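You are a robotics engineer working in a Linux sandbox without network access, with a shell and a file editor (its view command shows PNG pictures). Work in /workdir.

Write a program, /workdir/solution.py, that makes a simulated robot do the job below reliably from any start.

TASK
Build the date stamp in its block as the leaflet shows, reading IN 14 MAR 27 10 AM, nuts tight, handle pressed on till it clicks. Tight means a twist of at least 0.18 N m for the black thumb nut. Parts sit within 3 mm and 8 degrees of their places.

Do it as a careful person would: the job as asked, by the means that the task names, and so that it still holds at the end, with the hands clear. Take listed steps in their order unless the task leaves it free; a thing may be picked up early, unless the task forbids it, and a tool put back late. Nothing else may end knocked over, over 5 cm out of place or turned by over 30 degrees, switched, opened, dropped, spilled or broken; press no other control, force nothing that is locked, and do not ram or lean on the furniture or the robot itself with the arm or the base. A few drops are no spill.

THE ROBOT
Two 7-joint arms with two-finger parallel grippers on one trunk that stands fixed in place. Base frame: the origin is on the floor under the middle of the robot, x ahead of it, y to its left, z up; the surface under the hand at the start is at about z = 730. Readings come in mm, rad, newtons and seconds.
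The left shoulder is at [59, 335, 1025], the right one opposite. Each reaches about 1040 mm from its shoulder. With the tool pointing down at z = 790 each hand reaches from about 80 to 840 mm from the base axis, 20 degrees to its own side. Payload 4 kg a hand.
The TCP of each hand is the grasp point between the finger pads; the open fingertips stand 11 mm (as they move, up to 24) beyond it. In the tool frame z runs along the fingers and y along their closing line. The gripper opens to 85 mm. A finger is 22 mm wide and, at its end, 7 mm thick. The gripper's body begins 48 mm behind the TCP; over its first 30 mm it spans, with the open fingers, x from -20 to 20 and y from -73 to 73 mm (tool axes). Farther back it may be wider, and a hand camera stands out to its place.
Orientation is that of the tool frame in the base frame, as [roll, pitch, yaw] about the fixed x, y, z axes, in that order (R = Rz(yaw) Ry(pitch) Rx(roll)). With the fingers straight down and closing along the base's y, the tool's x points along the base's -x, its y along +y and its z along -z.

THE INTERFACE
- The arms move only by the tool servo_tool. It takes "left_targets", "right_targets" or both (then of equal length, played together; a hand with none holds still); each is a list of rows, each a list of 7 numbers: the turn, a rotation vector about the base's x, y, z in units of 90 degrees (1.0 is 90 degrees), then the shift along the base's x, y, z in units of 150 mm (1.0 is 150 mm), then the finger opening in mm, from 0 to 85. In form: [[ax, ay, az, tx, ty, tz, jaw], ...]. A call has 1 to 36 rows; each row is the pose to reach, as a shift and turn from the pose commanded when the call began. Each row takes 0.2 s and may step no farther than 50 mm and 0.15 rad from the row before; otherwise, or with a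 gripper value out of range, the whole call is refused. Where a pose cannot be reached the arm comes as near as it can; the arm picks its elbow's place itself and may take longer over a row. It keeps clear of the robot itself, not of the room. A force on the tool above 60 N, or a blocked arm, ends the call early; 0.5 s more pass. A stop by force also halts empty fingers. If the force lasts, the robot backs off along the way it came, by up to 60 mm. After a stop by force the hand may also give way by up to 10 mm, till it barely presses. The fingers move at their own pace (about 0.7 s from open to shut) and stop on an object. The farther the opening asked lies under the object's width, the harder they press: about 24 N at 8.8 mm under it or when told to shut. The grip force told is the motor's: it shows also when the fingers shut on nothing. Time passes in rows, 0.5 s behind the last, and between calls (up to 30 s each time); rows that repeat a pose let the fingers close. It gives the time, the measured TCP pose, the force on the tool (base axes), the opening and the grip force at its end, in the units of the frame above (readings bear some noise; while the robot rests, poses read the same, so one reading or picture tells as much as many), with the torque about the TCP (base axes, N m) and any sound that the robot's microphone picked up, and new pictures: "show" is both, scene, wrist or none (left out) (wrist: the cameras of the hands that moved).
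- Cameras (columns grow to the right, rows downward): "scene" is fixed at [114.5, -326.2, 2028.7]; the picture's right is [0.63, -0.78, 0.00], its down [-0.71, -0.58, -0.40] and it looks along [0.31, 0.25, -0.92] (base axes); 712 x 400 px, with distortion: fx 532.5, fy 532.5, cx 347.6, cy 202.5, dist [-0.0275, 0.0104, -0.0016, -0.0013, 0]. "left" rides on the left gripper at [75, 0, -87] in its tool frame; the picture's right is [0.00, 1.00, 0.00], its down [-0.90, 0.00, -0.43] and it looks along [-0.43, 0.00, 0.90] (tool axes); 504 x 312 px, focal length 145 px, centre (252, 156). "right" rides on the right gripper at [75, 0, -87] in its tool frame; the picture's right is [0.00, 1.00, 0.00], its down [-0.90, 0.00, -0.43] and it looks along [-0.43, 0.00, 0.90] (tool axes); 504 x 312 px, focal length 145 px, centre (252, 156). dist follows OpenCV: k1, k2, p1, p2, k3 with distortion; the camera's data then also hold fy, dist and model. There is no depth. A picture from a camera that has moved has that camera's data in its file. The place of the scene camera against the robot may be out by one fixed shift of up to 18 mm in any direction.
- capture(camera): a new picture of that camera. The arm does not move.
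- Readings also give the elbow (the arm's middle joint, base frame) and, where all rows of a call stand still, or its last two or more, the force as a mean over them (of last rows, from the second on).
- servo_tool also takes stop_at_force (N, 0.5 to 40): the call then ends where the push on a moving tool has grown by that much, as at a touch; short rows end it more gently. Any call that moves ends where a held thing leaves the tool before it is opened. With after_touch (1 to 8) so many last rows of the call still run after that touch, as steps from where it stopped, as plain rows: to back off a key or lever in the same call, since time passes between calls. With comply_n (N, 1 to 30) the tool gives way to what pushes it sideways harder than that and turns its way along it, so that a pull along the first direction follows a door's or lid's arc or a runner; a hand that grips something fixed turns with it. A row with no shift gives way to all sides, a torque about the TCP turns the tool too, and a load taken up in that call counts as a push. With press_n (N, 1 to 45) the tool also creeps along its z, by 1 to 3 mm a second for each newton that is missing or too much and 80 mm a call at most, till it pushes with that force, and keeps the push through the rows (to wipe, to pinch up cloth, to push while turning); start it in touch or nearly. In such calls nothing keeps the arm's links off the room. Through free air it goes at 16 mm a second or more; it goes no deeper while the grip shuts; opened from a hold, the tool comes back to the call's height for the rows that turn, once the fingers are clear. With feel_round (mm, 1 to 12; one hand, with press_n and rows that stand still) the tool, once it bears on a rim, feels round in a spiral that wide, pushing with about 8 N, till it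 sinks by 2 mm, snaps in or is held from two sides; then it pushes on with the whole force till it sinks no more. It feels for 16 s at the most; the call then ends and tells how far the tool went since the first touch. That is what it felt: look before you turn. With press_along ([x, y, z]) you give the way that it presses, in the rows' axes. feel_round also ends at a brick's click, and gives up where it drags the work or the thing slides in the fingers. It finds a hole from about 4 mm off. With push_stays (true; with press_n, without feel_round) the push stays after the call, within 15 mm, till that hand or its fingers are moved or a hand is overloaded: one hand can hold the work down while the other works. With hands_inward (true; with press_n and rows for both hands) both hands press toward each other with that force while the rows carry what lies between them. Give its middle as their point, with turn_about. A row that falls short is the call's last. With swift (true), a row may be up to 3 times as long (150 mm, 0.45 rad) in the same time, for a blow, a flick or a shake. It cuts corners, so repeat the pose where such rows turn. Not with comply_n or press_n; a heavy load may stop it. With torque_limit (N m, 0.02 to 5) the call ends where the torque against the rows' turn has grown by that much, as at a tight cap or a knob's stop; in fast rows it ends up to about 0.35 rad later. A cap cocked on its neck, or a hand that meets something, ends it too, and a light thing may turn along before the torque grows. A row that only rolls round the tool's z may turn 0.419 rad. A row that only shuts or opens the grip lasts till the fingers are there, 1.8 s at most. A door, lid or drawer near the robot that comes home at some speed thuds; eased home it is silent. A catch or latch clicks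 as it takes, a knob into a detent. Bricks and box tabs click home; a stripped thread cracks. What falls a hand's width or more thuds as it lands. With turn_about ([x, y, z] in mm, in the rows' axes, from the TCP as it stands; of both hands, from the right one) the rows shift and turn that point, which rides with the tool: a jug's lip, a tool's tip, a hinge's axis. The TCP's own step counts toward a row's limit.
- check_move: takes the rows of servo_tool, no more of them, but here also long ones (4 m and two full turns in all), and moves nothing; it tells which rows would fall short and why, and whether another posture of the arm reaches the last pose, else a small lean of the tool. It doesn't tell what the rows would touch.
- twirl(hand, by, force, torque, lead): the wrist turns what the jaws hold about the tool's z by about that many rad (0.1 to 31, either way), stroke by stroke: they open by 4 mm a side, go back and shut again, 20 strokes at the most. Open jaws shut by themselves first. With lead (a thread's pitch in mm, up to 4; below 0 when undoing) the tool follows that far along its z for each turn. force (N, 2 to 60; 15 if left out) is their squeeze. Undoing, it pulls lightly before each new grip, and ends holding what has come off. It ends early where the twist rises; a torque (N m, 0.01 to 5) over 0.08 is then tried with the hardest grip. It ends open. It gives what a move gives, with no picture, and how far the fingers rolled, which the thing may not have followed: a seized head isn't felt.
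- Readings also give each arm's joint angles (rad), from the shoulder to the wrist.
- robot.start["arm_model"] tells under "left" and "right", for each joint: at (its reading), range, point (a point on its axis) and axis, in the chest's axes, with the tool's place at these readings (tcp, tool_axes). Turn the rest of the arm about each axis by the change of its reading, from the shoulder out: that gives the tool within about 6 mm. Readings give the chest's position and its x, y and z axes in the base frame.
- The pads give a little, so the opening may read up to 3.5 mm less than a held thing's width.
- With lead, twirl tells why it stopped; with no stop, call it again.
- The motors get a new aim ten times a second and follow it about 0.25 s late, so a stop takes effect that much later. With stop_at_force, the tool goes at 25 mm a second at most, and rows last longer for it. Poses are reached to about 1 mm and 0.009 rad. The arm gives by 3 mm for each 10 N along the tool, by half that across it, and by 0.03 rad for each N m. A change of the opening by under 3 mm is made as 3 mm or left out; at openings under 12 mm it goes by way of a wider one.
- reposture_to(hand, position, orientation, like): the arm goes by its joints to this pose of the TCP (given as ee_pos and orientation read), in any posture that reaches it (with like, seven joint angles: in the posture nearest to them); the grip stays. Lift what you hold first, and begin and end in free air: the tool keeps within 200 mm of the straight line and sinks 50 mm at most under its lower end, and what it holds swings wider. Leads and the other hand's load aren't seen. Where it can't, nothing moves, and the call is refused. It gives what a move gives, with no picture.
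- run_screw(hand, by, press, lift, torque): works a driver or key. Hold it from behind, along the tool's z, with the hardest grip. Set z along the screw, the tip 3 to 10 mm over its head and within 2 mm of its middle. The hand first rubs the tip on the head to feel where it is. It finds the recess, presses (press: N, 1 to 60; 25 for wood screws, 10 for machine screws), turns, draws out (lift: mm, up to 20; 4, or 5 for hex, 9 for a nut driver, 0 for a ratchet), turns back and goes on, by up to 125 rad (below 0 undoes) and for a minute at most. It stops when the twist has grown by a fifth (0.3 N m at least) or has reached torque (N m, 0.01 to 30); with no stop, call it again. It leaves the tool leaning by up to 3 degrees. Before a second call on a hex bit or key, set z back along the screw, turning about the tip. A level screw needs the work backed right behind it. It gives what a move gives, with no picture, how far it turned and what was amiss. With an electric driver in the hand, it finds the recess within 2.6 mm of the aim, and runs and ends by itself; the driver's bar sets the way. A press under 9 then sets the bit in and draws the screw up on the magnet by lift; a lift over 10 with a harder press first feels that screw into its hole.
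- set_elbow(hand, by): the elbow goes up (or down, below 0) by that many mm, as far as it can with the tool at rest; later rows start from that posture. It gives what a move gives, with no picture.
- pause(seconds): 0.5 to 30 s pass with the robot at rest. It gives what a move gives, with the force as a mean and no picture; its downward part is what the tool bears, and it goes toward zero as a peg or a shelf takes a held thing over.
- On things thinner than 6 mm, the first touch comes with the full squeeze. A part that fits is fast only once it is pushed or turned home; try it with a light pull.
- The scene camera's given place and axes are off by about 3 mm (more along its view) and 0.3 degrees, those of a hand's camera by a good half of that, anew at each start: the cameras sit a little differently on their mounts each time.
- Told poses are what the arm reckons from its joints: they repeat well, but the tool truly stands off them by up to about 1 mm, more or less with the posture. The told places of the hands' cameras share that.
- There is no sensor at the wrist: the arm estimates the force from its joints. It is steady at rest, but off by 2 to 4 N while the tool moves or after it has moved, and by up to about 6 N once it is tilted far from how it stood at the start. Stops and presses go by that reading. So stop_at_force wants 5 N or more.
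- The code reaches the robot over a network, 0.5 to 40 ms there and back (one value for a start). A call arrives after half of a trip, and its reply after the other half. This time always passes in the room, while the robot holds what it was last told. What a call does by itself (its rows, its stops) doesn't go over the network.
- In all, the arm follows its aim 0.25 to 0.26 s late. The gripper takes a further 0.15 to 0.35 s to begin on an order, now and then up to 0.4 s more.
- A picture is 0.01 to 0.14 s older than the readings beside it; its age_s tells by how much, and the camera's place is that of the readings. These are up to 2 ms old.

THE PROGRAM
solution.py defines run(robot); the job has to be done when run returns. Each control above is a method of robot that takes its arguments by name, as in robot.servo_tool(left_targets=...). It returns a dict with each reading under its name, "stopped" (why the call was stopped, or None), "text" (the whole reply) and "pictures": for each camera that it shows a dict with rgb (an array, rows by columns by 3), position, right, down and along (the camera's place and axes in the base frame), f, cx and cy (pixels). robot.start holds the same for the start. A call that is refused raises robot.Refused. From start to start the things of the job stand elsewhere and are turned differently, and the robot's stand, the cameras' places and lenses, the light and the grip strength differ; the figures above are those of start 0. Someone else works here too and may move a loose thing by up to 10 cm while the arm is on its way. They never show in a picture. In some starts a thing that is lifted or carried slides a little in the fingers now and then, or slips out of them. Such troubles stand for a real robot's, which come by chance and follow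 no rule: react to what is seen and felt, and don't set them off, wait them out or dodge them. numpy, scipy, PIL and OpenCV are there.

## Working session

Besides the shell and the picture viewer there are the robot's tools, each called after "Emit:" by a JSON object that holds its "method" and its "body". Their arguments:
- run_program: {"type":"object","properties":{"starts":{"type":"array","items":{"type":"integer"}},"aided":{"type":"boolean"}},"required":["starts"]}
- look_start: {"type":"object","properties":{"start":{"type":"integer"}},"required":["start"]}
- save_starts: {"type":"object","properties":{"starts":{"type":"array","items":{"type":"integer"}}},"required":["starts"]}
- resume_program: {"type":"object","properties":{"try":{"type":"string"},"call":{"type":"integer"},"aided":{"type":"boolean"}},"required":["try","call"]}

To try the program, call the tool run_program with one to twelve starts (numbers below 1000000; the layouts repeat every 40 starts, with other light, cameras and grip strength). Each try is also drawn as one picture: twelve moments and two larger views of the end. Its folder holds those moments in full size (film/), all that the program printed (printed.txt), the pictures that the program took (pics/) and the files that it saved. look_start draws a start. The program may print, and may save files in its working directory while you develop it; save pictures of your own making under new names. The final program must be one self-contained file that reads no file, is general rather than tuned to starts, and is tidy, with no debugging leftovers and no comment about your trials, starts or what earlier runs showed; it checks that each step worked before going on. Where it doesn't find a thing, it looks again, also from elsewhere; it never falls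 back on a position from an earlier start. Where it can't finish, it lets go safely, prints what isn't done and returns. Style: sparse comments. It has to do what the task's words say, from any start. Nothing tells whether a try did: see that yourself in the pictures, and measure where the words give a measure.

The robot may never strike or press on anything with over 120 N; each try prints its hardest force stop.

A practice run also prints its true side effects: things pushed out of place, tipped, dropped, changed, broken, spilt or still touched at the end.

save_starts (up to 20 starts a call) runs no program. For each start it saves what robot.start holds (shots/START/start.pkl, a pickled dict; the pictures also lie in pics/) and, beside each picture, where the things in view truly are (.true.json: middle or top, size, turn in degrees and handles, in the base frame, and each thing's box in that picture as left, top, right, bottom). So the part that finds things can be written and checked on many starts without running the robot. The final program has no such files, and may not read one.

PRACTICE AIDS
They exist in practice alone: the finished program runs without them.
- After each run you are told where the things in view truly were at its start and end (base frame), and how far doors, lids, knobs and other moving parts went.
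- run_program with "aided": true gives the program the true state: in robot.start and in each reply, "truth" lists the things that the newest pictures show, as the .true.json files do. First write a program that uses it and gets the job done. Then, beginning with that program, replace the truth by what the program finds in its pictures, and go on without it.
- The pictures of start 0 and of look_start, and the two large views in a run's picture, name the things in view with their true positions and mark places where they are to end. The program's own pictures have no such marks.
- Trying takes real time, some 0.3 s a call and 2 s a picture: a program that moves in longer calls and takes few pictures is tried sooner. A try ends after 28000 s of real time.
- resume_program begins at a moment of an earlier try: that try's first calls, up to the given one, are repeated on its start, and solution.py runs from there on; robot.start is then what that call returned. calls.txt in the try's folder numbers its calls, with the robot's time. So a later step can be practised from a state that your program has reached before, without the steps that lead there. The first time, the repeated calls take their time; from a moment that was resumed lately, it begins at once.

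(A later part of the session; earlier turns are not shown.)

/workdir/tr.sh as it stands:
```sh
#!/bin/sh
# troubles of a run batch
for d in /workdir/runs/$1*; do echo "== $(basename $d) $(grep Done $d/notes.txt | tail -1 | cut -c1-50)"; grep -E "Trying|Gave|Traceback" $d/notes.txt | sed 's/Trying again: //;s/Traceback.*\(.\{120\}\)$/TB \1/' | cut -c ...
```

```bash
cd /workdir; cat src/f_plan.py src/g_hands.py
```

```text
# ---------------------------------------------------------------- grasps and places

class Relief:
    """The heights of the things on the table, seen from above, in cells of 2 mm."""

    def __init__(self, things):
        self.grown = {0: np.full((500, 800), TABLE, np.float32)}
        for thing in things:
            points = thing.pose(thing.shape.skin)
            np.maximum.at(self.grown[0], self.cells(points), points[:, 2])

    @staticmethod
    def cells(points):
        return tuple(np.clip(((points[:, :2] - [150, -800]) / 2).round().astype(int), 0, [499, 799]).T)

    def room(self, points, margin=2):
        """How far the points could sink, staying margin mm to the side of everything."""
        if margin not in self.grown:
            disc = cv2.getStructuringElement(cv2.MORPH_ELLIPSE, (margin + 1, margin + 1))
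            self.grown[margin] = cv2.dilate(self.grown[0], disc)
        return (points[:, 2] - self.grown[margin][self.cells(points)]).min()


@dataclass
class Grasp:
    tool: Pose
    width: float
    opening: float
    cost: float


def closings(thing):
    """Lines along which the fingers may close on a round thing."""
    axis = thing.pose.R[:, 2]
    if abs(axis[2]) > 0.97:
        return [unit(np.cross(axis, spin(Z, a) @ X)) for a in range(0, 180, 30)]
    return [spin(axis, a) @ unit(np.cross(axis, Z)) for a in (0, 25, -25)]


def holds(thing):
    """Where a loose thing may be taken: point, closing line and a cost."""
    shape, pose = thing.shape, thing.pose
    x, y, z = pose.R.T
    if shape is NUT:
        return [(pose.p, line, 0) for line in closings(thing)]
    if shape is HANDLE:
        points = [(18, 0)] if z[2] > 0.9 else [(-20, 0), (18, 4)]
        return [(pose([0, 0, height]), line, cost) for height, cost in points for line in closings(thing)]
    if shape.slug:
        height = 10 if z[2] > 0.9 else -5 if z[2] < -0.9 else 5
        return [(pose([0, 0, height]), x, 0), (pose([0, 0, height]), y, 0), (pose([0, 0, 1]), z, 6)] + (
            [(pose([0, 0, -2]), line, 8) for line in (x, y)] if abs(z[2]) < 0.9 else [])
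    return [(pose([along, 0, 2 if shape is HEAD else 1]), y, abs(along) / 3) for along in (0, 12, -12, 24, -24)]


def ups(shape, held):
    """Directions in a held thing that may point up when it is put down: wanted, lying, as it hangs."""
    lying = [X, -X, Y, -Y] if shape.slug else [unit(flat(-held.R[2]))] if shape is HANDLE else []
    return [Z], lying, [-held.R[2]]


def can_level(up):
    """Whether the hand stays off the table with this direction of the tool pointing up."""
    return abs(up[1]) < 0.3 and angle(up, -Z) < (66 if up[0] > 0 else 39)


def grip_on(thing, tool, opening, around, whole):
    """Raises a tool pose until the hand is clear, and measures what the pads would then hold."""
    local = (tool.inv() @ thing.pose)(thing.shape.skin)
    across = local[(np.abs(local[:, 0]) < 11) & (local[:, 2] < 24), 1]
    if not len(across):
        return None
    width = np.ptp(across)
    shut = int(min(width, 60))
    tool = tool @ Pose([0, across.min() + width / 2, 24 - fingertip(shut)])
    pads, rest = hand_skin(shut, shut + opening)
    room = min(around.room(tool(pads), 4 if opening > 8 else 2) - 1.3, whole.room(tool(rest), 6) - 4)
    tool = tool.shifted(-min(room, 0) * Z)
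    local = (tool.inv() @ thing.pose)(thing.shape.skin)
    across = local[(np.abs(local[:, 0]) < 11) & (local[:, 2] < fingertip(shut) - 0.5), 1]
    if room < -9 or len(across) < 8:
        return None
    patch = 4 * min((across < across.min() + 2).sum(), (across > across.max() - 2).sum())
    if patch < 24 or np.ptp(across) < width - 2.5:
        return None
    return Grasp(tool, np.ptp(across), shut + opening, (100 - min(patch, 100)) / 10 - min(room, 0) / 2)


def loose_grasps(arm, thing, things):
    """Grasps for moving a thing to a free place, the best first."""
    around, whole, grasps = Relief([t for t in things if t is not thing]), Relief(things), []
    for (point, line, cost), sign in itertools.product(holds(thing), (1, -1)):
        y = sign * line
        for lean, roll in itertools.product((0, 12, -12, 26, -26, 37, -37), (0, 9, -9, 17, -17)):
            if abs(y[2]) > 0.55:
                break
            z = spin(y, lean) @ unit(y[2] * y - Z)
            R = np.column_stack([np.cross(y, z), y, z])
            straight = Pose(point - 19 * z + 30 * Z, R)
            R = R @ spin(X, roll)
            tool = Pose(point - 19 * R[:, 2], R)
            needless = roll and arm.spare_reach(straight) > 0 and abs(y[2]) < 0.2
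            if needless or arm.spare_reach(tool.shifted(30 * Z)) < 0:
                continue
            held = tool.inv() @ thing.pose
            levels = [any(can_level(held.R @ up) for up in group) for group in ups(thing.shape, held)]
            for opening in (14, 7):
                grasp = grip_on(thing, tool, opening, around, whole)
                if grasp:
                    grasp.cost += (cost + angle(R[:, 2], -Z) / 12 + abs(roll) / 2 + 3 * (opening < 8)
                                   + (0 if levels[0] else 9 if levels[1] or thing.shape is NUT else 25))
                    grasps.append(grasp)
    return sorted(grasps, key=lambda grasp: grasp.cost)


def fitting_grasps(thing, things):
    """Upright grasps from which a thing that stands level can go into the stamp, the best first."""
    shape = thing.shape
    around, whole = Relief([t for t in things if t is not thing]), Relief(things)
    tip = 6 if shape.slug else {HEAD: -1.5, BAR: -3, NUT: -4, HANDLE: 11}[shape]
    aside = max(0, 9 - shape.boxes[0][1][0]) if shape.slug else 0
    grasps = []
    for yaw in range(0, 360, 30) if shape in (NUT, HANDLE) else (180, 0):
        for opening in (14, 7):
            tool = thing.pose @ Pose([aside, 0, tip + 24], tool_down(yaw))
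            grasp = grip_on(thing, tool, opening, around, whole)
            if grasp and grasp.tool.p[2] < tool.p[2] + 1:
                grasps.append(replace(grasp, cost=3 * (opening < 8) + (shape.slug and yaw == 0)))
    return sorted(grasps, key=lambda grasp: grasp.cost)


def centred(shape, held):
    """The pose in the tool frame that a thing takes when the pads close on it."""
    line = held.R[1]
    if shape in (NUT, HANDLE):
        line = unit(flat(line))
    else:
        line = np.where(np.abs(line) == np.abs(line).max(), np.sign(line), 0)
    held = Pose(20 * Z, aligning(held.R @ line, Y)) @ held.shifted(-20 * Z)
    across = held(shape.skin)[:, 1]
    return held.shifted(-(across.min() + across.max()) / 2 * Y)


def free_places(arm, shape, held, things, near):
    """Poses on bare table for a held thing, as upright as the grasp allows, the best first."""
    relief, hand = Relief(things), np.vstack(hand_skin(20, 50))
    spots = [np.array([x, y, TABLE + 1]) for x in (390, 430, 470) for y in range(-320, 201, 40)]
    rooms = [max([r for r in range(30, 131, 20) if relief.room(spot + r * DISC, 10) > 0], default=0) for spot in spots]
    costs = [np.linalg.norm(spot - near) / 40 + (130 - room) / 4 for spot, room in zip(spots, rooms)]
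    for rank, group in enumerate(ups(shape, held)):
        places = []
        for up, k, yaw in itertools.product(group, np.argsort(costs)[:6], range(0, 360, 15)):
            pose = Pose(spots[k], spin(Z, yaw) @ aligning(up, Z))
            pose = pose.shifted((TABLE - pose(shape.skin)[:, 2].min()) * Z)
            tool = pose @ held.inv()
            tilt, room = angle(tool.R[:, 2], -Z), relief.room(tool(hand), 12)
            if tilt > 70 or room < (-15 if rank == 2 else -1) or relief.room(pose(shape.skin), 8) < -1:
                continue
            cost = costs[k] + tilt / 10
            if tilt > 20:
                cost += angle(flat(tool.R[:, 2]), spin(Z, -128 * arm.side) @ X) / 4
            elif rank:
                cost += angle(pose.R[:, 2], -arm.side * Y) / 6
            else:
                cost += min(angle(pose.R[:, 0], s * (spin(Z, -60) @ X)) for s in (1, -1)) / 12
            places.append((cost, pose.shifted(max(0, -room - 1) * Z)))
        yield from (pose for _, pose in sorted(places, key=lambda place: place[0])[:40])


DISC = np.array([r * spin(Z, a) @ X for r in np.arange(0, 1.01, 0.125) for a in range(0, 360, 10)])


# ---------------------------------------------------------------- looking, taking and putting down

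COUNTS = {BLOCK: 1, CASE: 1, TRAY: 1, HEAD: 1, BAR: 1, HANDLE: 1, NUT: 2,
          **{SLUGS[slot.colour]: 2 if slot.other_text else 1 for slot in SLOTS}}
SURVEYS = [((570, 750), 0, 865), ((500, 690), -65, 880), ((350, 490), 30, 880), ((640, 760), 65, 895)]


def slot_of(shape):
    return next(slot for slot in SLOTS if slot.colour == shape.colour)


def apart(a, b):
    return np.linalg.norm(a.pose.p - b.pose.p)


class Bench:
    """The two arms and what is known of the table."""

    def __init__(self, robot):
        self.left, self.right = Arm(robot, "left"), Arm(robot, "right")
        self.things, self.built, self.parked, self.failed_grasps = [], [], set(), []
        self.surveys, self.picked = 0, None

    def of(self, shape):
        return [thing for thing in self.things if thing.shape is shape and thing not in self.built]

    def outline(self, arm, jaw):
        points = list(hand_skin(*sorted(4 * round(w / 4) for w in (arm.width, arm.width if arm.held else jaw))))
        return np.vstack(points + ([arm.held.pose(arm.held.shape.skin)] if arm.held else []))

    def plan_travel(self, arm, goal, jaw):
        """A route over everything to a pose, with the room it leaves the joints."""
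        relief, points, start = Relief(self.things), self.outline(arm, jaw), arm.aim
        middle = unit(flat(start.p + goal.p - 2 * arm.shoulder)) * 520 + arm.shoulder
        detours = [[], [start.upright()], [goal.upright()], [Pose(middle, start.upright().R), Pose(middle, goal.upright().R)]]
        plans = []
        for detour in detours:
            height = min(start.p[2], goal.p[2])
            for _ in range(4):
                ends = [pose.at_height(max(height, pose.p[2])) for pose in (start, goal)]
                goals = [pose.at_height(height + 20) for pose in detour] + ends[1:]
                lack = 10 - min(relief.room(pose(points), 14) for pose in ends[:1] + arm.route(goals, ends[0])[0])
                if lack < 0.5:
                    break
                height = max(height + lack, min(end.p[2] for end in ends) + lack)
            goals = [ends[0]] * int(height > start.p[2]) + goals + [goal] * int(height > goal.p[2])
            poses, _, room = arm.route(goals)
            plans.append((room, poses))
            if arm.passable(room):
                break
        return max(plans, key=lambda plan: plan[0])

    def travel(self, arm, goal, jaw=85):
        """Moves over everything to a pose, with the other arm out of the way."""
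        if goal.p[2] < 940:
            self.park(self.left if arm is self.right else self.right)
        self.parked.discard(arm)
        room, poses = self.plan_travel(arm, goal, jaw)
        if room < 0:
            self.unwind(arm)
            room, poses = self.plan_travel(arm, goal, jaw)
        if room < 0:
            raise Failed(f"the {arm.name} arm has no way to get there")
        rising = len(list(itertools.takewhile(lambda pose: np.linalg.norm(flat(pose.p - arm.aim.p)) < 0.01
                                              and np.allclose(pose.R, arm.aim.R), poses)))
        if not arm.held and abs(jaw - arm.width) > 5 and 0 < rising < len(poses):
            arm.move(poses[:rising])
            poses = poses[rising:]
        arm.move(poses, None if arm.held else jaw)

    def park(self, arm):
        if arm not in self.parked:
            self.travel(arm, Pose([370, arm.side * 480, 950], tool_down(arm.side * 70)))
            self.parked.add(arm)

    def unwind(self, arm):
        """High above the table, takes the arm back to the posture that it began in."""
        note('unwind')
        arm.line(arm.within_reach(arm.aim.at_height(max(890, arm.aim.p[2]))))
        arm.line(Pose([470, arm.side * 330, 1000], arm.aim.R))
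        for x, y, z in itertools.product((470, 600, 400), (330, 480, 180), (1060, 1160)):
            with contextlib.suppress(Failed):
                if arm.pose.p[2] > 940 and arm.pose.p[0] < 600:
                    arm.call("reposture_to", position=[x, arm.side * y, z], like=arm.zero.tolist(),
                             orientation=[np.pi, 0, np.pi + arm.side * 0.5])
                    return

    def photograph(self, arm, poses):
        """Pictures from those of the poses that the arm can take, turned a little where need be."""
        if arm.room(arm.joints) < 0:
            self.unwind(arm)
        views = []
        for pose in poses:
            for turn in (0, 25, -25):
                goal = arm.within_reach(Pose(pose.p, spin(Z, arm.side * turn) @ pose.R))
                if self.plan_travel(arm, goal, 85)[0] > 0:
                    self.travel(arm, goal)
                    views.append(arm.picture())
                    break
        if len(views) < 2:
            self.unwind(arm)
            raise Failed(f"the {arm.name} arm cannot look there")
        return views

    def missing(self):
        return [shape for shape in COUNTS if sum(thing.shape is shape for thing in self.things) < COUNTS[shape]]

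    def survey(self, shapes):
        """Looks over the table for these shapes; each further survey looks from other places."""
        (near, far), aside, height = SURVEYS[self.surveys % len(SURVEYS)]
        views = []
        for arm, lanes in ((self.left, (340, 210, 80, -50)), (self.right, (-180, -310, -440, -570))):
            spots = np.array([(near, y, 0) for y in lanes] + [(far, y, 0) for y in lanes[::-1]]) + [0, aside, height]
            own = self.photograph(arm, [
                Pose(spot, tool_down(heading(spot - arm.shoulder) / 2 + arm.side * 25)) for spot in spots])
            arm.lens = calibrated_lens(own)
            for view in own:
                view.camera = view.tool @ arm.lens
            views += own
        self.surveys += 1
        if not self.of(LEAFLET):
            self.things += find_leaflet(views)
        self.scan(views, shapes, np.array([(near + far) / 2 - 40, aside - 100]), np.array([280, 590]), self.surveys > 1)
        for thing in self.things:
            if thing.shape.slug and thing.shape in shapes and thing.upright and not thing.favour:
                thing.favour = 0.1 * read_slug(thing, views, slot_of(thing.shape))[2]

    def scan(self, views, shapes, centre, span, tall=False):
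        """Replaces what is known of these shapes around a centre by what the views show."""
        for shape in shapes:
            old = [t for t in self.of(shape) if (np.abs(t.pose.p[:2] - centre[:2]) < span - 5).all()
                   and sum(view.sees(t.pose.p[None])[0] for view in views) > 1]
            self.things = [thing for thing in self.things if thing not in old]
            room = COUNTS[shape] - sum(thing.shape is shape for thing in self.built)
            hiding = [t for t in self.things if t.shape in (CASE, BLOCK, LEAFLET) or t in self.built]
            low, high = centre[:2] - span, centre[:2] + span
            found = find(shape, views, low, high, COUNTS[shape], hiding, tall, old) if room else []
            for thing in found:
                large = [t for t in self.things if t.shape is shape or not t.shape.slug or t in self.built]
                enough = 0.25 if shape in (BLOCK, CASE, TRAY) else 0.38
                if thing.score > enough and all(overlap(thing, other) < 0.08 for other in large):
                    thing.favour = next((t.favour for t in old if apart(t, thing) < 10), 0.0)
                    self.things.append(thing)
            surplus = sorted(self.of(shape), key=lambda thing: (thing in found, merit(thing)))[::-1][room:]
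            self.things = [thing for thing in self.things if thing not in surplus]

    def look(self, arm, point, yaw, height=0.0, spread=0.0):
        """Pictures of a point from four sides."""
        if angle(arm.aim.R[:, 2], -Z) > 30:
            self.travel(arm, arm.within_reach(Pose([point[0], point[1], 890], arm.aim.upright().R)))
        relief, points, poses = Relief(self.things), np.vstack(hand_skin(84, 84)), []
        outward = heading(point - arm.shoulder)
        for turn in sorted((arm.side * (yaw + 90 * k - outward) - 5) % 360 + 5 for k in range(4)):
            R = tool_down(outward + arm.side * min(turn, 315))
            for back in (0, 20, 45, 75, 110):
                spot = point + spread * R[:, 0] - back * X
                pose = arm.within_reach(Pose(spot, R).at_height(max(point[2] + 38, TABLE + 52) + height))
                lift = max(0, 11 - relief.room(pose(points), 16))
                if lift < 45:
                    break
            poses.append(arm.within_reach(pose.shifted(lift * Z)))
        if len(arm.route(poses[-1:])[0]) < len(arm.route(poses[:1])[0]):
            poses.reverse()
        return self.photograph(arm, poses)

    def examine(self, arm, thing):
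        """Looks closely at a thing; gives it as now seen, or None if it is no longer there."""
        shape, point = thing.shape, thing.pose.p
        side = thing.pose.R[:, 0] if abs(thing.pose.R[2, 2]) > 0.7 else thing.pose.R[:, 2]
        long = shape in (HEAD, BAR, BLOCK)
        views = self.look(arm, point, heading(side) + 45 * long, 15 * long)
        for neighbour in [t for t in self.things if t.shape not in (shape, BLOCK, CASE, TRAY, LEAFLET, HEAD, BAR)]:
            if neighbour not in self.built and apart(neighbour, thing) < 60:
                for seen in find(neighbour.shape, views, neighbour.pose.p - 45, neighbour.pose.p + 45)[:1]:
                    if seen.score > 0.5 and apart(seen, neighbour) < 15:
                        neighbour.pose, neighbour.level = seen.pose, seen.level
        self.scan(views, [shape], point, 135 if long else 70 if shape is HANDLE else 45, point[2] > TABLE + 28)
        note("examined", arm.name, thing, "->", *[t for t in self.of(shape) if apart(t, thing) < 60])
        for seen in self.of(shape):
            if seen is not thing and apart(seen, thing) < 25:
                return seen, views
        self.search(arm, shape, point)
        return None, views

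    def search(self, arm, shape, point):
        views = self.look(arm, np.array([point[0], point[1], TABLE]), 20, 70, 25)
        self.scan(views, [shape], point, 200 if shape in (HEAD, BAR, BLOCK) else 150, True)

    def choose(self, shape):
        """The loose thing of this shape that is most likely the wanted one."""
        for _ in range(5):
            things = [thing for thing in self.of(shape) if thing.favour > -0.025]
            if things:
                return max(things, key=lambda thing: thing.favour + 0.001 * thing.score)
            self.survey([shape])
        raise GiveUp(f"the {shape.name} was not found")

    def first_feasible(self, arm, grasps, onward=lambda grasp: []):
        def cost(grasp):
            return grasp.cost + 6 * sum(
                np.linalg.norm(grasp.tool.p - tool.p) < 12 and abs(grasp.tool.R[:, 1] @ tool.R[:, 1]) > 0.95
                for tool in self.failed_grasps)
        for grasp in sorted(grasps, key=cost)[:25]:
            if arm.can_visit([grasp.tool.shifted(25 * Z), grasp.tool] + onward(grasp)):
                return grasp
        return None

    def pick(self, arm, thing, grasp):
        room = Relief(self.things).room(grasp.tool(np.vstack(hand_skin(84, 84))), 14)
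        self.travel(arm, arm.within_reach(grasp.tool.shifted(max(20, 10 - room) * Z)))
        others = [t for t in self.things if t is not thing and apart(t, thing) < 130]
        check = fit_edges(thing.shape, thing.pose, [arm.picture()], (2, 2, 0.5, 1, 1, 2), (3, 2, 1.5), others)
        if check.score < 0.25 or apart(check, thing) > 3:
            raise Failed(f"the {thing.shape.name} is not where it was seen")
        self.failed_grasps.append(grasp.tool)
        arm.grip(grasp.opening)
        arm.move(arm.route([grasp.tool.at_height(arm.aim.p[2])])[0])
        if arm.lower(grasp.tool, 3.0) > 2.5:
            raise Failed(f"the fingers met something beside the {thing.shape.name}")
        arm.grip(0)
        if abs(arm.width - grasp.width + 0.5) > 3.5:
            raise Failed(f"the grip on the {thing.shape.name} reads {arm.width:.0f} mm")
        self.things.remove(thing)
        self.picked = thing
        arm.held = replace(thing, pose=centred(thing.shape, arm.pose.inv() @ thing.pose))
        note("gripped", arm.name, arm.held, grasp.cost, grasp.width, arm.width, arm.pose.inv() @ grasp.tool, arm.picture() and "")
        arm.move(arm.route([arm.aim.shifted(25 * Z)])[0])

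    def place_for(self, arm):
        held, near = arm.held, (arm.pose.p + [430, -60, TABLE]) / 2
        for pose in free_places(arm, held.shape, held.pose, self.things, near):
            tool = pose @ held.pose.inv()
            if arm.can_visit([tool.shifted(40 * Z), tool], 12):
                return pose
        return None

    def set_down(self, arm):
        """Puts the held thing on bare table, as upright as may be, or else back where it was."""
        held, pose = arm.held, self.place_for(arm)
        if not pose:
            self.unwind(arm)
            pose = self.place_for(arm)
        if pose:
            self.failed_grasps.clear()
        pose = pose or self.picked.pose
        tool = pose @ held.pose.inv()
        self.travel(arm, tool.shifted(15 * Z))
        arm.lower(tool.shifted(-3 * Z), 1.5)
        self.let_go(arm, Thing(held.shape, pose, 1.0, True, held.favour))

    def let_go(self, arm, thing, gap=18):
        arm.held = None
        self.things.append(thing)
        arm.grip(arm.width + gap)
        arm.withdraw(-35 * arm.aim.R[:, 2])

    def take(self, shape, targets):
        """Ends with the thing upright in the right hand; gives the one of the target poses that suits."""
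        shunned = None
        for _ in range(10):
            thing = self.choose(shape)
            near = self.right.spare_reach(Pose(thing.pose.p + 55 * Z, tool_down(0))) > 0
            arm = self.right if thing.pose.p[1] < -20 or (near and thing.upright) else self.left
            if arm is shunned:
                arm = self.left if arm is self.right else self.right
            thing, views = self.examine(arm, thing)
            if not thing:
                continue
            sure = True
            if shape.slug and thing.upright:
                turned_right, margin, thing.favour = read_slug(thing, views, slot_of(shape))
                thing.pose, sure = turned_right.pose, margin > 0.06
                if thing is not self.choose(shape):
                    continue
            if arm is self.right and thing.upright and sure:
                for target in targets:
                    def onward(grasp):
                        return [(target @ thing.pose.inv() @ grasp.tool).shifted(up * Z) for up in (25, 0)]
                    grasp = self.first_feasible(arm, fitting_grasps(thing, self.things), onward)
                    if grasp:
                        self.pick(arm, thing, grasp)
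                        self.failed_grasps.clear()
                        return target
            grasp = self.first_feasible(arm, loose_grasps(arm, thing, self.things))
            shunned = None if grasp else arm
            if grasp:
                self.pick(arm, thing, grasp)
                self.set_down(arm)
        raise Failed(f"the {shape.name} could not be taken")

    def recover(self):
        """After a mishap: puts down what is still held, and notes where a lost thing fell."""
        for arm in (self.left, self.right):
            if arm in self.parked:
                continue
            if arm.held and arm.width < 6:
                fallen = Pose(arm.pose.p).at_height(TABLE + 10)
                shape, arm.held = arm.held.shape, None
                arm.line(arm.aim.shifted(15 * Z))
                self.search(arm, shape, fallen.p)
            elif arm.held:
                self.set_down(arm)
            else:
                arm.grip(max(arm.jaw, min(85, arm.width + 8)))
                arm.withdraw(25 * Z)
            if arm.room(arm.joints) < 3:
                self.unwind(arm)
```

```bash
cd /workdir; cat src/h_job.py dev.py rp.py ed.py
```

```text
# ---------------------------------------------------------------- the job

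TIGHT = 0.25


class Job(Bench):
    def __init__(self, robot):
        super().__init__(robot)
        self.block = self.head = self.trouble = None
        self.nuts, self.done = {}, []

    def retry(self, step):
        for _ in range(7):
            try:
                if self.trouble:
                    self.recover()
                    if isinstance(self.trouble, Moved):
                        self.find_stamp_again()
                self.trouble = None
                return step()
            except Failed as trouble:
                self.trouble = self.trouble if isinstance(self.trouble, Moved) else trouble
                print(f"Trying again: {trouble}.")
        raise GiveUp("it kept going wrong")

    def look_around(self):
        while self.surveys < 2 and self.missing():
            self.survey(self.missing())
            note("missing", *[shape.name for shape in self.missing()])

    def find_stamp_again(self):
        old = self.block
        self.search(self.right, BLOCK, old.pose.p)
        self.block = self.choose(BLOCK)
        self.carry_along(self.block.pose @ old.pose.inv())
        self.ready_block()

    def carry_along(self, shift):
        for thing in self.built:
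            thing.pose = shift @ thing.pose

    def reach_to_spare(self, block):
        return min(self.right.spare_reach(Pose(block([x, 0, 102]), tool_down(0))) for x in STUDS)

    def ready_block(self):
        for _ in range(6):
            old = self.choose(BLOCK)
            seen, views = self.examine(self.right, old)
            self.block = seen or self.choose(BLOCK)
            self.carry_along(self.block.pose @ old.pose.inv())
            if seen and (self.built or self.reach_to_spare(seen.pose) > 3):
                return self.renew_head(views) if self.built else None
            if seen:
                self.draw_block_nearer()
        raise Failed("the block is not within reach")

    def draw_block_nearer(self):
        arm, block = self.right, self.block.pose
        relief = Relief([thing for thing in self.things if thing is not self.block])
        sole, home = block(box_skin((-92, -52, -9), (92, 52, -9), 5)), unit(flat(arm.shoulder - block.p))
        pulls = []
        for way in (spin(Z, a) @ home for a in range(-60, 61, 10)):
            length = next((d for d in range(5, 250, 5) if self.reach_to_spare(block.shifted(d * way)) > 18), 250)
            blocked = any(relief.room(sole + d * way, 4) < 0 for d in range(5, length + 16, 5))
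            pulls.append((length + 300 * blocked, length * way))
        pull = min(pulls, key=lambda option: option[0])[1]
        spot = block([45 * block.R[:, 0] @ unit(pull), 0, 4])
        tools = [Pose(spot - fingertip(0) * R[:, 2] + 11 * np.sin(np.radians(lean)) * Z, R)
                 for lean in (0, 8, 16, 24) for turn in range(0, 360, 90)
                 for R in [tool_down(heading(block.R[:, 0]) + turn, lean)]]
        tool = next((tool for tool in tools if arm.can_visit([tool.shifted(25 * Z), tool, tool.shifted(pull)], 10)), None)
        if not tool:
            raise GiveUp("the block is out of reach")
        self.travel(arm, tool.shifted(25 * Z), 0)
        if arm.lower(tool.shifted(-2 * Z), 1.5) > 6:
            raise Failed("the fingers missed the block's pocket")
        arm.line(arm.aim.shifted(pull + 20 * unit(pull)), step=3.0, press_n=18, press_along=[0, 0, -1])
        self.block.pose = block.shifted(flat(arm.pose.p - tool.p))
        arm.withdraw(30 * Z)

    def lower_onto(self, base, target, depth):
        """Brings the held part over its place on the base and lowers it; gives how high it stays."""
        arm, held = self.right, self.right.held
        hover = (target @ held.pose.inv()).shifted((depth + 6) * Z)
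        self.travel(arm, hover)
        view = arm.picture()
        seen = fit_edges(held.shape, view.tool @ held.pose, [view], (2, 0.2, 0.7, 0.3, 3, 0.3), (5, 4, 3, 2, 1.5, 1.5),
                         held=True, axes=view.tool.R)
        stamp = [thing for thing in [self.block] + self.built if thing is not base]
        check = fit_edges(base.shape, base.pose, [view], (2, 2, 0.01, 0.01, 0.01, 2), (4, 3, 2, 1.5), stamp + [seen], True)
        note("hover", held.shape.name, view.tool.inv() @ seen.pose, held.pose, seen.score, base.pose.inv() @ check.pose, check.score)
        if check.score < 0.2 or apart(check, base) > 2.5:
            raise Moved("the stamp is not where it was seen")
        if seen.score > 0.45 and np.linalg.norm(seen.pose.p - view.tool(held.pose.p)) > 3.5:
            raise Failed(f"the {held.shape.name} has slid in the fingers")
        goal = target @ held.pose.inv()
        arm.line(goal.shifted((depth + 2) * Z))
        arm.settle(goal)
        trim = flat(arm.aim.p - goal.p)
        arm.lower(goal.shifted(trim - 1.5 * Z), 1.0)
        note("lowered", arm.pose.p - goal.p, arm.force)
        if arm.pose.p[2] - goal.p[2] > 0.5 * depth:
            arm.play([arm.aim], press_n=6, feel_round=2.5)
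            note("felt", arm.pose.p - goal.p, arm.force, arm.reply["text"])
        return arm.pose.p[2] - goal.p[2]

    def install(self, shape, base, places, depth):
        arm, target = self.right, self.take(shape, [base.pose @ place for place in places])
        part = Thing(shape, target, 1.0, True, arm.held.favour)
        try:
            if self.lower_onto(base, target, depth) > 0.6 * depth and shape is not HEAD:
                arm.line(arm.aim.shifted((depth + 8) * Z))
                raise Failed(f"the {shape.name} did not go in")
        except Slipped:
            if shape is NUT or np.linalg.norm(flat(arm.pose(arm.held.pose.p) - target.p)) > 5:
                raise
        return part

    def renew_head(self, views):
        seen = refine(HEAD, self.head.pose, views, True, [self.block] + self.built[1:], (3, 2, 1.5, 1.5))
        note("head", self.head.pose.inv() @ seen.pose, seen.score)
        if seen.score < 0.25:
            raise Moved("the stamp is not where it was seen")
        self.carry_along(seen.pose @ self.head.pose.inv())

    def confirm(self, part, point):
        """Looks at the stamp, checks the part that was fitted last and renews the head's pose."""
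        views = self.look(self.right, point, heading(self.block.pose.R[:, 0]))
        others = [thing for thing in [self.block] + self.built if thing is not part]
        near, far = (refine(part.shape, part.pose, views, False, others, reaches)
                     for reaches in ((1.5, 1.5, 1.5), (4, 3, 2, 1.5, 1.5)))
        seen = far if far.score > near.score + 0.1 else near
        turned_right, margin, part.favour = read_slug(seen, views, slot_of(part.shape)) if part.shape.slug else (seen, 0, 0)
        note("confirm", part.shape.name, part.pose.inv() @ seen.pose, seen.score, turned_right is seen, margin, part.favour)
        if (seen.score < 0.33 and margin < 0.2) or apart(seen, part) > 3 or angle(seen.pose.R[:, 2], Z) > 7:
            raise Failed(f"the {part.shape.name} does not sit in its place")
        if part.favour < -0.03 or (turned_right is not seen and margin > 0.06):
            raise Failed(f"the {part.shape.name} does not read as it should")
        self.built.append(part)
        self.head = self.built[0]
        self.renew_head(views)

    def fit_head(self):
        head = self.install(HEAD, self.block, [Pose(12 * Z)], 6)
        self.let_go(self.right, head, 10)
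        self.confirm(head, head.pose([SLOTS[0].x, 0, 8]))

    def fit_slug(self, slot):
        slug = self.install(SLUGS[slot.colour], self.head, [Pose([slot.x, 0, 7])], 13)
        self.let_go(self.right, slug, 8)
        self.confirm(slug, self.head.pose([slot.x + 17 if slot is not SLOTS[-1] else 0, 0, 10]))

    def fit_bar(self):
        bar = self.install(BAR, self.head, [Pose(26 * Z, spin(Z, a)) for a in (0, 180)], 20)
        self.let_go(self.right, bar, 10)
        self.confirm(bar, self.head.pose([0, 0, 25]))

    def start_nut(self, x):
        arm = self.right
        nut = self.install(NUT, self.head, [Pose([x, 0, 42], spin(Z, a)) for a in (0, 120, 240)], 6)
        arm.held = None
        self.things.append(nut)
        for _ in range(2):
            reply = arm.call("twirl", by=12.5, force=15, lead=1.0)
            note("twirl", arm.pose.p, reply["text"])
        nut.pose = nut.pose.shifted(-4 * Z)
        arm.grip(arm.width + 8)
        arm.withdraw(25 * Z)
        self.confirm(nut, nut.pose.p)
        self.nuts[x] = nut

    def tighten(self, x):
        arm, nut = self.right, self.nuts[x]
        tool = Pose(nut.pose.p + (fingertip(26) - 4) * Z, tool_down(heading(nut.pose.p - arm.shoulder) - 135))
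        self.travel(arm, tool.shifted(20 * Z), 40)
        if arm.lower(tool, 3.0) > 2.5:
            raise Moved("the fingers met something beside the nut")
        arm.settle(tool)
        for _ in range(4):
            reply = arm.call("twirl", by=20, force=15, torque=TIGHT, lead=1.0)
            note("twirl", arm.pose.p - tool.p, reply["text"])
            if reply["stopped"]:
                break
        if "torque" not in (reply["stopped"] or ""):
            raise Moved("the nut did not come tight")
        nut.pose = self.head.pose @ Pose([x, 0, 36])
        probe(self, arm, tool)
        arm.grip(arm.width + 8)
        arm.withdraw(25 * Z)

    def fit_handle(self):
        arm = self.right
        arm.sounds = ""
        handle = self.install(HANDLE, self.head, [Pose(67 * Z, spin(Z, a)) for a in (0, 120, 240)], 9)
        self.let_go(arm, handle, 14)
        tool = Pose(handle.pose([0, 0, 35 + fingertip(0)]), arm.aim.R)
        self.travel(arm, tool.shifted(10 * Z), 0)
        above = arm.lower(tool.shifted(-6 * Z), 1.0)
        note("touch", above, arm.force, arm.sounds)
        if not 1 < above < 11:
            raise Failed("the handle does not stand on its peg")
        for push in (25, 35, 45):
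            arm.play([arm.aim] * 12, press_n=push)
            note("press", arm.pose.p - tool.p, arm.force, arm.sounds)
            if "snap" in arm.sounds:
                break
        arm.withdraw(25 * Z)
        if "snap" not in arm.sounds:
            raise Failed("the handle did not click")
        self.built.append(handle)

    def steps(self):
        yield "a look at the table", self.look_around
        yield "the block", self.ready_block
        yield "the head", self.fit_head
        for slot in SLOTS:
            yield f"the slug {slot.text}", functools.partial(self.fit_slug, slot)
        yield "the clamp bar", self.fit_bar
        for side, x in zip(("left", "right"), STUDS):
            yield f"the {side} nut", functools.partial(self.start_nut, x)
        for side, x in zip(("left", "right"), STUDS):
            yield f"tightening the {side} nut", functools.partial(self.tighten, x)
        yield "the handle", self.fit_handle

    def clear_hands(self):
        for arm in (self.left, self.right):
            with contextlib.suppress(Failed):
                if arm.held:
                    self.recover()
            with contextlib.suppress(Failed):
                self.park(arm)


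def run(robot):
    job = Job(robot)
    try:
        for name, step in job.steps():
            if name not in job.done:
                job.retry(step)
                job.done.append(name)
                print(f"Done: {name}.")
    except GiveUp as trouble:
        print(f"Gave up, as {trouble}. Not done: {', '.join(name for name, _ in job.steps() if name not in job.done)}.")
    job.clear_hands()


# ---- development harness
import pickle as _pk, traceback as _tb, time as _time, sys as _sys, io as _io, zlib as _zl, base64 as _b64
_LOG=[];_NOTES=[];_CK={};_BASE=[0];RESUME=None
_SHAPES={s.name:s for s in [BLOCK,HEAD,BAR,NUT,HANDLE,CASE,TRAY,LEAFLET,*SLUGS.values()]}
def _fmt(a):
    if isinstance(a,Pose): return '<%s|%s>'%(' '.join('%.1f'%x for x in a.p),' '.join('%.1f'%x for x in np.degrees(rotvec(a.R))))
    if isinstance(a,Thing): return '%s%s s%.2f%s'%(a.shape.name,_fmt(a.pose),a.score,'L'*a.level)
    if isinstance(a,np.ndarray): return '[%s]'%' '.join('%.1f'%x for x in a.ravel())
    if isinstance(a,(float,np.floating)): return '%.2f'%a
    if isinstance(a,str) and '\n' in a: return ' / '.join(l[:300] for l in a.split('\n') if not l.startswith(('left','right','chest','clock','truth')))
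    return str(a)
def _n(): return _BASE[0]+len(_LOG)
def note(*a):
    _NOTES.append('#%d '%_n()+' '.join(map(_fmt,a)))
    if VERBOSE: _print(_NOTES[-1])
VERBOSE=False
_print=print
def print(*a):
    note(*a)
    if str(a[0]).startswith('Gave') and not VERBOSE: _print('#%d'%_n(),str(a[0])[:80])
def _key(rgb): return _zl.crc32(np.ascontiguousarray(rgb[:,:,:3]).tobytes())
class _Rec:
    def __init__(s,r): s._r=r;s.start=r.start;s.Refused=r.Refused
    def __getattr__(s,n):
        def f(**k):
            if _n()-max(_CK,default=0)>260: raise RuntimeError('step takes too long')
            o=getattr(s._r,n)(**k);q=dict(o);q['pictures']={c:{a:(_key(b) if a=='rgb' else b) for a,b in p.items()} for c,p in (o.get('pictures') or {}).items()}
            _LOG.append((n,k,q));return o
        return f
def _dump(job):
    class P(_pk.Pickler):
        def persistent_id(s,o):
            if isinstance(o,Shape): return 's:'+o.name
            if isinstance(o,_Rec): return 'robot'
            if isinstance(o,type) and o in (Pose,Thing,Arm,Job,Grasp,Failed,Moved,Slipped): return 'c:'+o.__name__
    for a in (job.left,job.right): a.reply={k:v for k,v in a.reply.items() if k not in('pictures','truth')}
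    b=_io.BytesIO();P(b).dump(job.__dict__);return _zl.compress(b.getvalue())
def _load(blob,robot):
    class U(_pk.Unpickler):
        def persistent_load(s,i): return robot if i=='robot' else _SHAPES[i[2:]] if i[0]=='s' else globals()[i[2:]]
    return U(_io.BytesIO(_zl.decompress(blob))).load()
_retry=Job.retry;_init=Job.__init__
def _retry2(self,step,*a):
    _CK[_n()]=_dump(self);note('CHECKPOINT');return _retry(self,step,*a)
def _init2(self,robot):
    global JOB
    JOB=self
    if RESUME:
        robot.start={**RESUME[2],**robot.start};_init(self,robot);self.__dict__.update(_load(RESUME[1],robot));_BASE[0]=RESUME[0]
    else: _init(self,robot)
Job.retry=_retry2;Job.__init__=_init2
_run=run
def run(robot):
    t0=_time.process_time();R=_Rec(robot)
    try: _run(R)
    except Exception: note(_tb.format_exc().replace('\n',' // '));_print('#%d CRASH'%_n(),_tb.format_exc()[-150:])
    _print('last:',([n for n in _NOTES if ' Done' in n] or [''])[-1],'retries %d'%sum('Trying' in n for n in _NOTES))
    st=dict(R.start);st['pictures']={}
    _pk.dump(dict(start=st,log=_LOG,ck=_CK,base=_BASE[0]),open('log.pkl','wb'));open('notes.txt','w').write('\n'.join(_NOTES)+'\n')
Arm.sounds=""
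def probe(job,arm,tool):
    if len(job.done)<13: return
    def tr():
        arm.grip(60);arm.picture();T=arm.reply.get('truth') or []
        return [(t['name'][:7],t['yaw']) for t in T if t['name'].startswith('setting') or 'nut' in t['name'] and np.linalg.norm(np.array(t['centre'])-tool.p)<40]
    note('probe',tr())
    for tq in (0.25,0.32,0.42,0.6):
        arm.grip(36);r=arm.call('twirl',by=2,force=15,torque=tq,lead=1.0)
        note('probe',tq,r['text'],tr(),arm.sounds)
"""Offline replay. from rp import *; R=Replay('019_start3',call); R.go()"""
import pickle,glob,types,sys,os,numpy as np,cv2
from PIL import Image
np.set_printoptions(suppress=True,precision=2,linewidth=150)
def program(path=None):
    M=types.ModuleType('M');sys.modules['M']=M
    src=open(path).read() if path else ''.join(open(f).read() for f in sorted(glob.glob('/workdir/src/*.py')))+open('/workdir/dev.py').read()
    open('/tmp/M%d.py'%os.getpid(),'w').write(src)
    exec(compile(src,'/tmp/M%d.py'%os.getpid(),'exec'),M.__dict__);return M
class End(BaseException): pass
class Replay:
    class Refused(Exception): pass
    def __init__(s,run,call=0,own=False,stop=10**9,strict=True):
        s.dir=sorted(glob.glob('/workdir/runs/'+run+'*'))[0];s.D=D=pickle.load(open(s.dir+'/log.pkl','rb'))
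        s.M=M=program(s.dir+'/solution.py' if own else None);s.base=D['base'];s.stop=stop;s.strict=strict
        s.n=max([k for k in D['ck'] if k<=call] or [s.base]);s.start=D['start'];s._pics=None
        M.RESUME=(s.n,D['ck'][s.n],{});M.VERBOSE=True
    def pics(s):
        if s._pics is None:
            f=s.dir+'/picidx.pkl'
            if not os.path.exists(f): pickle.dump({s.M._key(np.array(Image.open(p))):p for p in glob.glob(s.dir+'/pics/*.png')},open(f,'wb'))
            s._pics=pickle.load(open(f,'rb'))
        return s._pics
    def entry(s,n):
        name,k,q=s.D['log'][n-1-s.base];q=dict(q);q['pictures']={c:{**p,'rgb':np.array(Image.open(s.pics()[p['rgb']]))[:,:,:3]} for c,p in q['pictures'].items()}
        return name,k,q
    def __getattr__(s,name):
        def f(**k):
            if s.n-s.base>=len(s.D['log']) or s.n>=s.stop: raise End('end of log')
            s.n+=1;n0,k0,q=s.entry(s.n)
            same=n0==name and k.keys()==k0.keys() and all(np.shape(k[a])==np.shape(k0[a]) and np.allclose(k[a],k0[a],atol=.02) for a in k if a.endswith('targets'))
            if not same and (s.strict or n0!=name or k.get('show')!=k0.get('show')): raise End('diverged at %d'%s.n)
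            return q
        return f
    def go(s):
        try: s.M._run(s.M._Rec(s))
        except End as e: print('--',e)
        return s.M.JOB
    def view(s,n,lens=True):
        name,k,q=s.entry(n);(h,p),=q['pictures'].items();M=s.M
        st=M._load(s.D['ck'][max(s.D['ck'])],None);a=st[h];a.read(q)
        v=M.View(p,a.pose,a.lens,a.width,a.table_tint);v.truth=q.get('truth');v.n=n;return v
    def piccalls(s,a,b): return [n for n in range(max(a,s.base+1),min(b,s.base+len(s.D['log']))+1) if s.D['log'][n-1-s.base][2]['pictures']]
def draw(v,things,scale=3,box=None,at=None):
    im=cv2.resize(v.rgb.clip(0,255).astype(np.uint8)[:,:,::-1],None,fx=scale,fy=scale,interpolation=cv2.INTER_CUBIC)
    for t in things:
        p=t.pose(t.shape.edges[:,:3]);e=t.shape.edges;eye=t.pose.inv()(v.camera.p)-e[:,:3];f=np.c_[(e[:,6:9]*eye).sum(1),(e[:,9:12]*eye).sum(1)]>0
        for u in v.project(p[(f[:,0]!=f[:,1])|(f.all(1)&(e[:,12]>0))]): cv2.circle(im,tuple(((u+.5)*scale).astype(int).tolist()),1,(255,0,255),-1)
    if box:
        u=(v.project(things[0].pose.p if at is None else np.array(at,float))*scale).astype(int)+box*scale;im=cv2.copyMakeBorder(im,*[box*scale]*4,0)
        u=np.clip(u,box*scale,np.array(im.shape[1::-1])-box*scale);im=im[u[1]-box*scale:u[1]+box*scale,u[0]-box*scale:u[0]+box*scale]
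    return im
def grid(ims,cols=4,f='/workdir/v/a.png'):
    ims=list(ims);ims+=[np.zeros_like(ims[0])]*(-len(ims)%cols if len(ims)>cols else 0)
    cv2.imwrite(f,np.vstack([np.hstack(ims[i:i+cols]) for i in range(0,len(ims),cols)]))
def sub(f,a,b):
    f='/workdir/'+f;s=open(f).read();assert a in s,(f,a);open(f,'w').write(s.replace(a,b))
def cut(f,a,b,new):
    f='/workdir/'+f;s=open(f).read();i=s.index(a);j=s.index(b,i) if b else len(s);open(f,'w').write(s[:i]+new+s[j:])
```

```bash
cd /workdir; ./tr.sh 024 8; ls runs/024_start5 runs/024_start5/pics | head -40; tail -5 runs/024_start5/calls.txt | cut -c1-200; cat cl.py
```

```text
== 024_start1 #523 Done: the slug AM.
#649 the clamp bar could not be taken.
#779 the clamp bar could not be taken.
#784 TB /                                     ^^^^^^^^^^^^^^^^^^^^^^^^^^^^^^^^^^^^^^^^^ // RuntimeError: step takes too long // 
== 024_start10 #735 Done: the handle.
#668 the handle slipped out of the fingers.
== 024_start11 #700 Done: the handle.
== 024_start12 #808 Done: the handle.
#560 the right arm refused (row 1 steps farther than a row can; nothing moved).
== 024_start13 #862 Done: tightening the right nut.
#412 the blue slug slipped out of the fingers.
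#580 the orange slug slipped out of the fingers.
#879 the handle slipped out of the fingers.
#1060 Gave up, as the handle was not found. Not done: the handle.
== 024_start14 #855 Done: the handle.
== 024_start15 #907 Done: the handle.
== 024_start16 #845 Done: the handle.
== 024_start2 #785 Done: the handle.
#683 the nut did not come tight.
== 024_start37 #161 Done: the head.
#331 Gave up, as the red slug was not found. Not done: the slug IN, the slug 14, the slug MAR, the slug 27, the slug 10, the slug AM, the cl
== 024_start5 
== 024_start7 #919 Done: the handle.
#614 the right arm refused (row 1 steps farther than a row can; nothing moved).
#746 the right arm did not arrive (fell short).
#763 the nut did not come tight.
#858 the stamp is not where it was seen.
runs/024_start5:
calls.txt
film
film.png
pics
printed.txt
solution.py

runs/024_start5/pics:
000_left.json
000_left.png
000_right.json
000_right.png
000_scene.json
000_scene.png
003_left.json
003_left.png
006_left.json
006_left.png
008_left.json
008_left.png
011_left.json
011_left.png
013_left.json
013_left.png
015_left.json
015_left.png
018_left.json
018_left.png
020_left.json
020_left.png
025_right.json
025_right.png
027_right.json
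027_right.png
029_right.json
029_right.png
032_right.json
032_right.png
034_right.json
30 41.1 s servo_tool
31 42.5 s servo_tool
32 43.2 s servo_tool
33 44.7 s servo_tool
34 45.4 s servo_tool
"""cl.py RUN a b [truthname]: calls"""
from rp import *
R=Replay(sys.argv[1]);a,b=map(int,sys.argv[2:4])
for n in range(a,b+1):
    name,k,q=R.D['log'][n-1-R.base];h=k.get('hand') or ('left' if 'left_targets' in k else 'right')
    o={x:y for x,y in k.items() if x!='hand' and not x.endswith('targets')}
    T=[(t['centre'],t['tilt'],t['yaw']) for t in q.get('truth') or [] if len(sys.argv)>4 and sys.argv[4] in t['name']] if q['pictures'] else ''
    print(n,h[0],len(k.get(h+'_targets',[])) or name,o or '',np.array(q[h+'_ee_pos']),'F',np.round(q[h+'_contact_force']),'w',q[h+'_grip_width'],(q['stopped'] or '').replace('stopped in ','').replace(h+' hand','')[:45],q.get('heard',''),T)grep: /workdir/runs/024_start5/notes.txt: No such file or directory
grep: /workdir/runs/024_start5/notes.txt: No such file or directory
```

```bash
cd /workdir; cat runs/024_start5/printed.txt | cut -c1-300; ls -la --time-style=full-iso runs/024_start5 runs/024_start5/pics | tail -12; for d in runs/024*; do echo $d $(stat -c %y $d/solution.py $d/film.png | cut -c12-19); done; tail -12 runs/024_start5/calls.txt; sed -n 30,42p runs/023_start5/calls.txt
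```

```text
-rw-r--r-- 1 agent agent    196 1970-01-01 00:00:00.000000000 +0000 029_right.json
-rw-r--r-- 1 agent agent 218504 1970-01-01 00:00:00.000000000 +0000 029_right.png
-rw-r--r-- 1 agent agent    196 1970-01-01 00:00:00.000000000 +0000 032_right.json
-rw-r--r-- 1 agent agent 214427 1970-01-01 00:00:00.000000000 +0000 032_right.png
-rw-r--r-- 1 agent agent    198 1970-01-01 00:00:00.000000000 +0000 034_right.json
-rw-r--r-- 1 agent agent 212598 1970-01-01 00:00:00.000000000 +0000 034_right.png
-rw-r--r-- 1 agent agent    197 1970-01-01 00:00:00.000000000 +0000 037_right.json
-rw-r--r-- 1 agent agent 223683 1970-01-01 00:00:00.000000000 +0000 037_right.png
-rw-r--r-- 1 agent agent    198 1970-01-01 00:00:00.000000000 +0000 039_right.json
-rw-r--r-- 1 agent agent 225560 1970-01-01 00:00:00.000000000 +0000 039_right.png
-rw-r--r-- 1 agent agent    198 1970-01-01 00:00:00.000000000 +0000 041_right.json
-rw-r--r-- 1 agent agent 231083 1970-01-01 00:00:00.000000000 +0000 041_right.png
runs/024_start1 14:32:38 00:00:00
runs/024_start10 14:32:53 00:00:00
runs/024_start11 14:32:54 00:00:00
runs/024_start12 14:32:25 00:00:00
runs/024_start13 14:32:25 00:00:00
runs/024_start14 14:32:25 00:00:00
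runs/024_start15 14:32:54 00:00:00
runs/024_start16 14:32:38 00:00:00
runs/024_start2 14:32:37 00:00:00
runs/024_start37 14:32:38 00:00:00
runs/024_start5 14:32:25 00:00:00
runs/024_start7 14:32:54 00:00:00
23 33.7 s servo_tool
24 34.4 s servo_tool
25 35.8 s servo_tool
26 36.5 s servo_tool
27 38.4 s servo_tool
28 39.1 s servo_tool
29 40.4 s servo_tool
30 41.1 s servo_tool
31 42.5 s servo_tool
32 43.2 s servo_tool
33 44.7 s servo_tool
34 45.4 s servo_tool
30 46.9 s servo_tool
31 48.6 s servo_tool
32 49.4 s servo_tool
33 50.7 s servo_tool
34 51.4 s servo_tool
35 55.0 s servo_tool
36 72.7 s reposture_to
37 75.8 s servo_tool
38 77.2 s servo_tool
39 78.6 s servo_tool
40 79.3 s servo_tool
41 106.1 s servo_tool
42 106.8 s servo_tool
```

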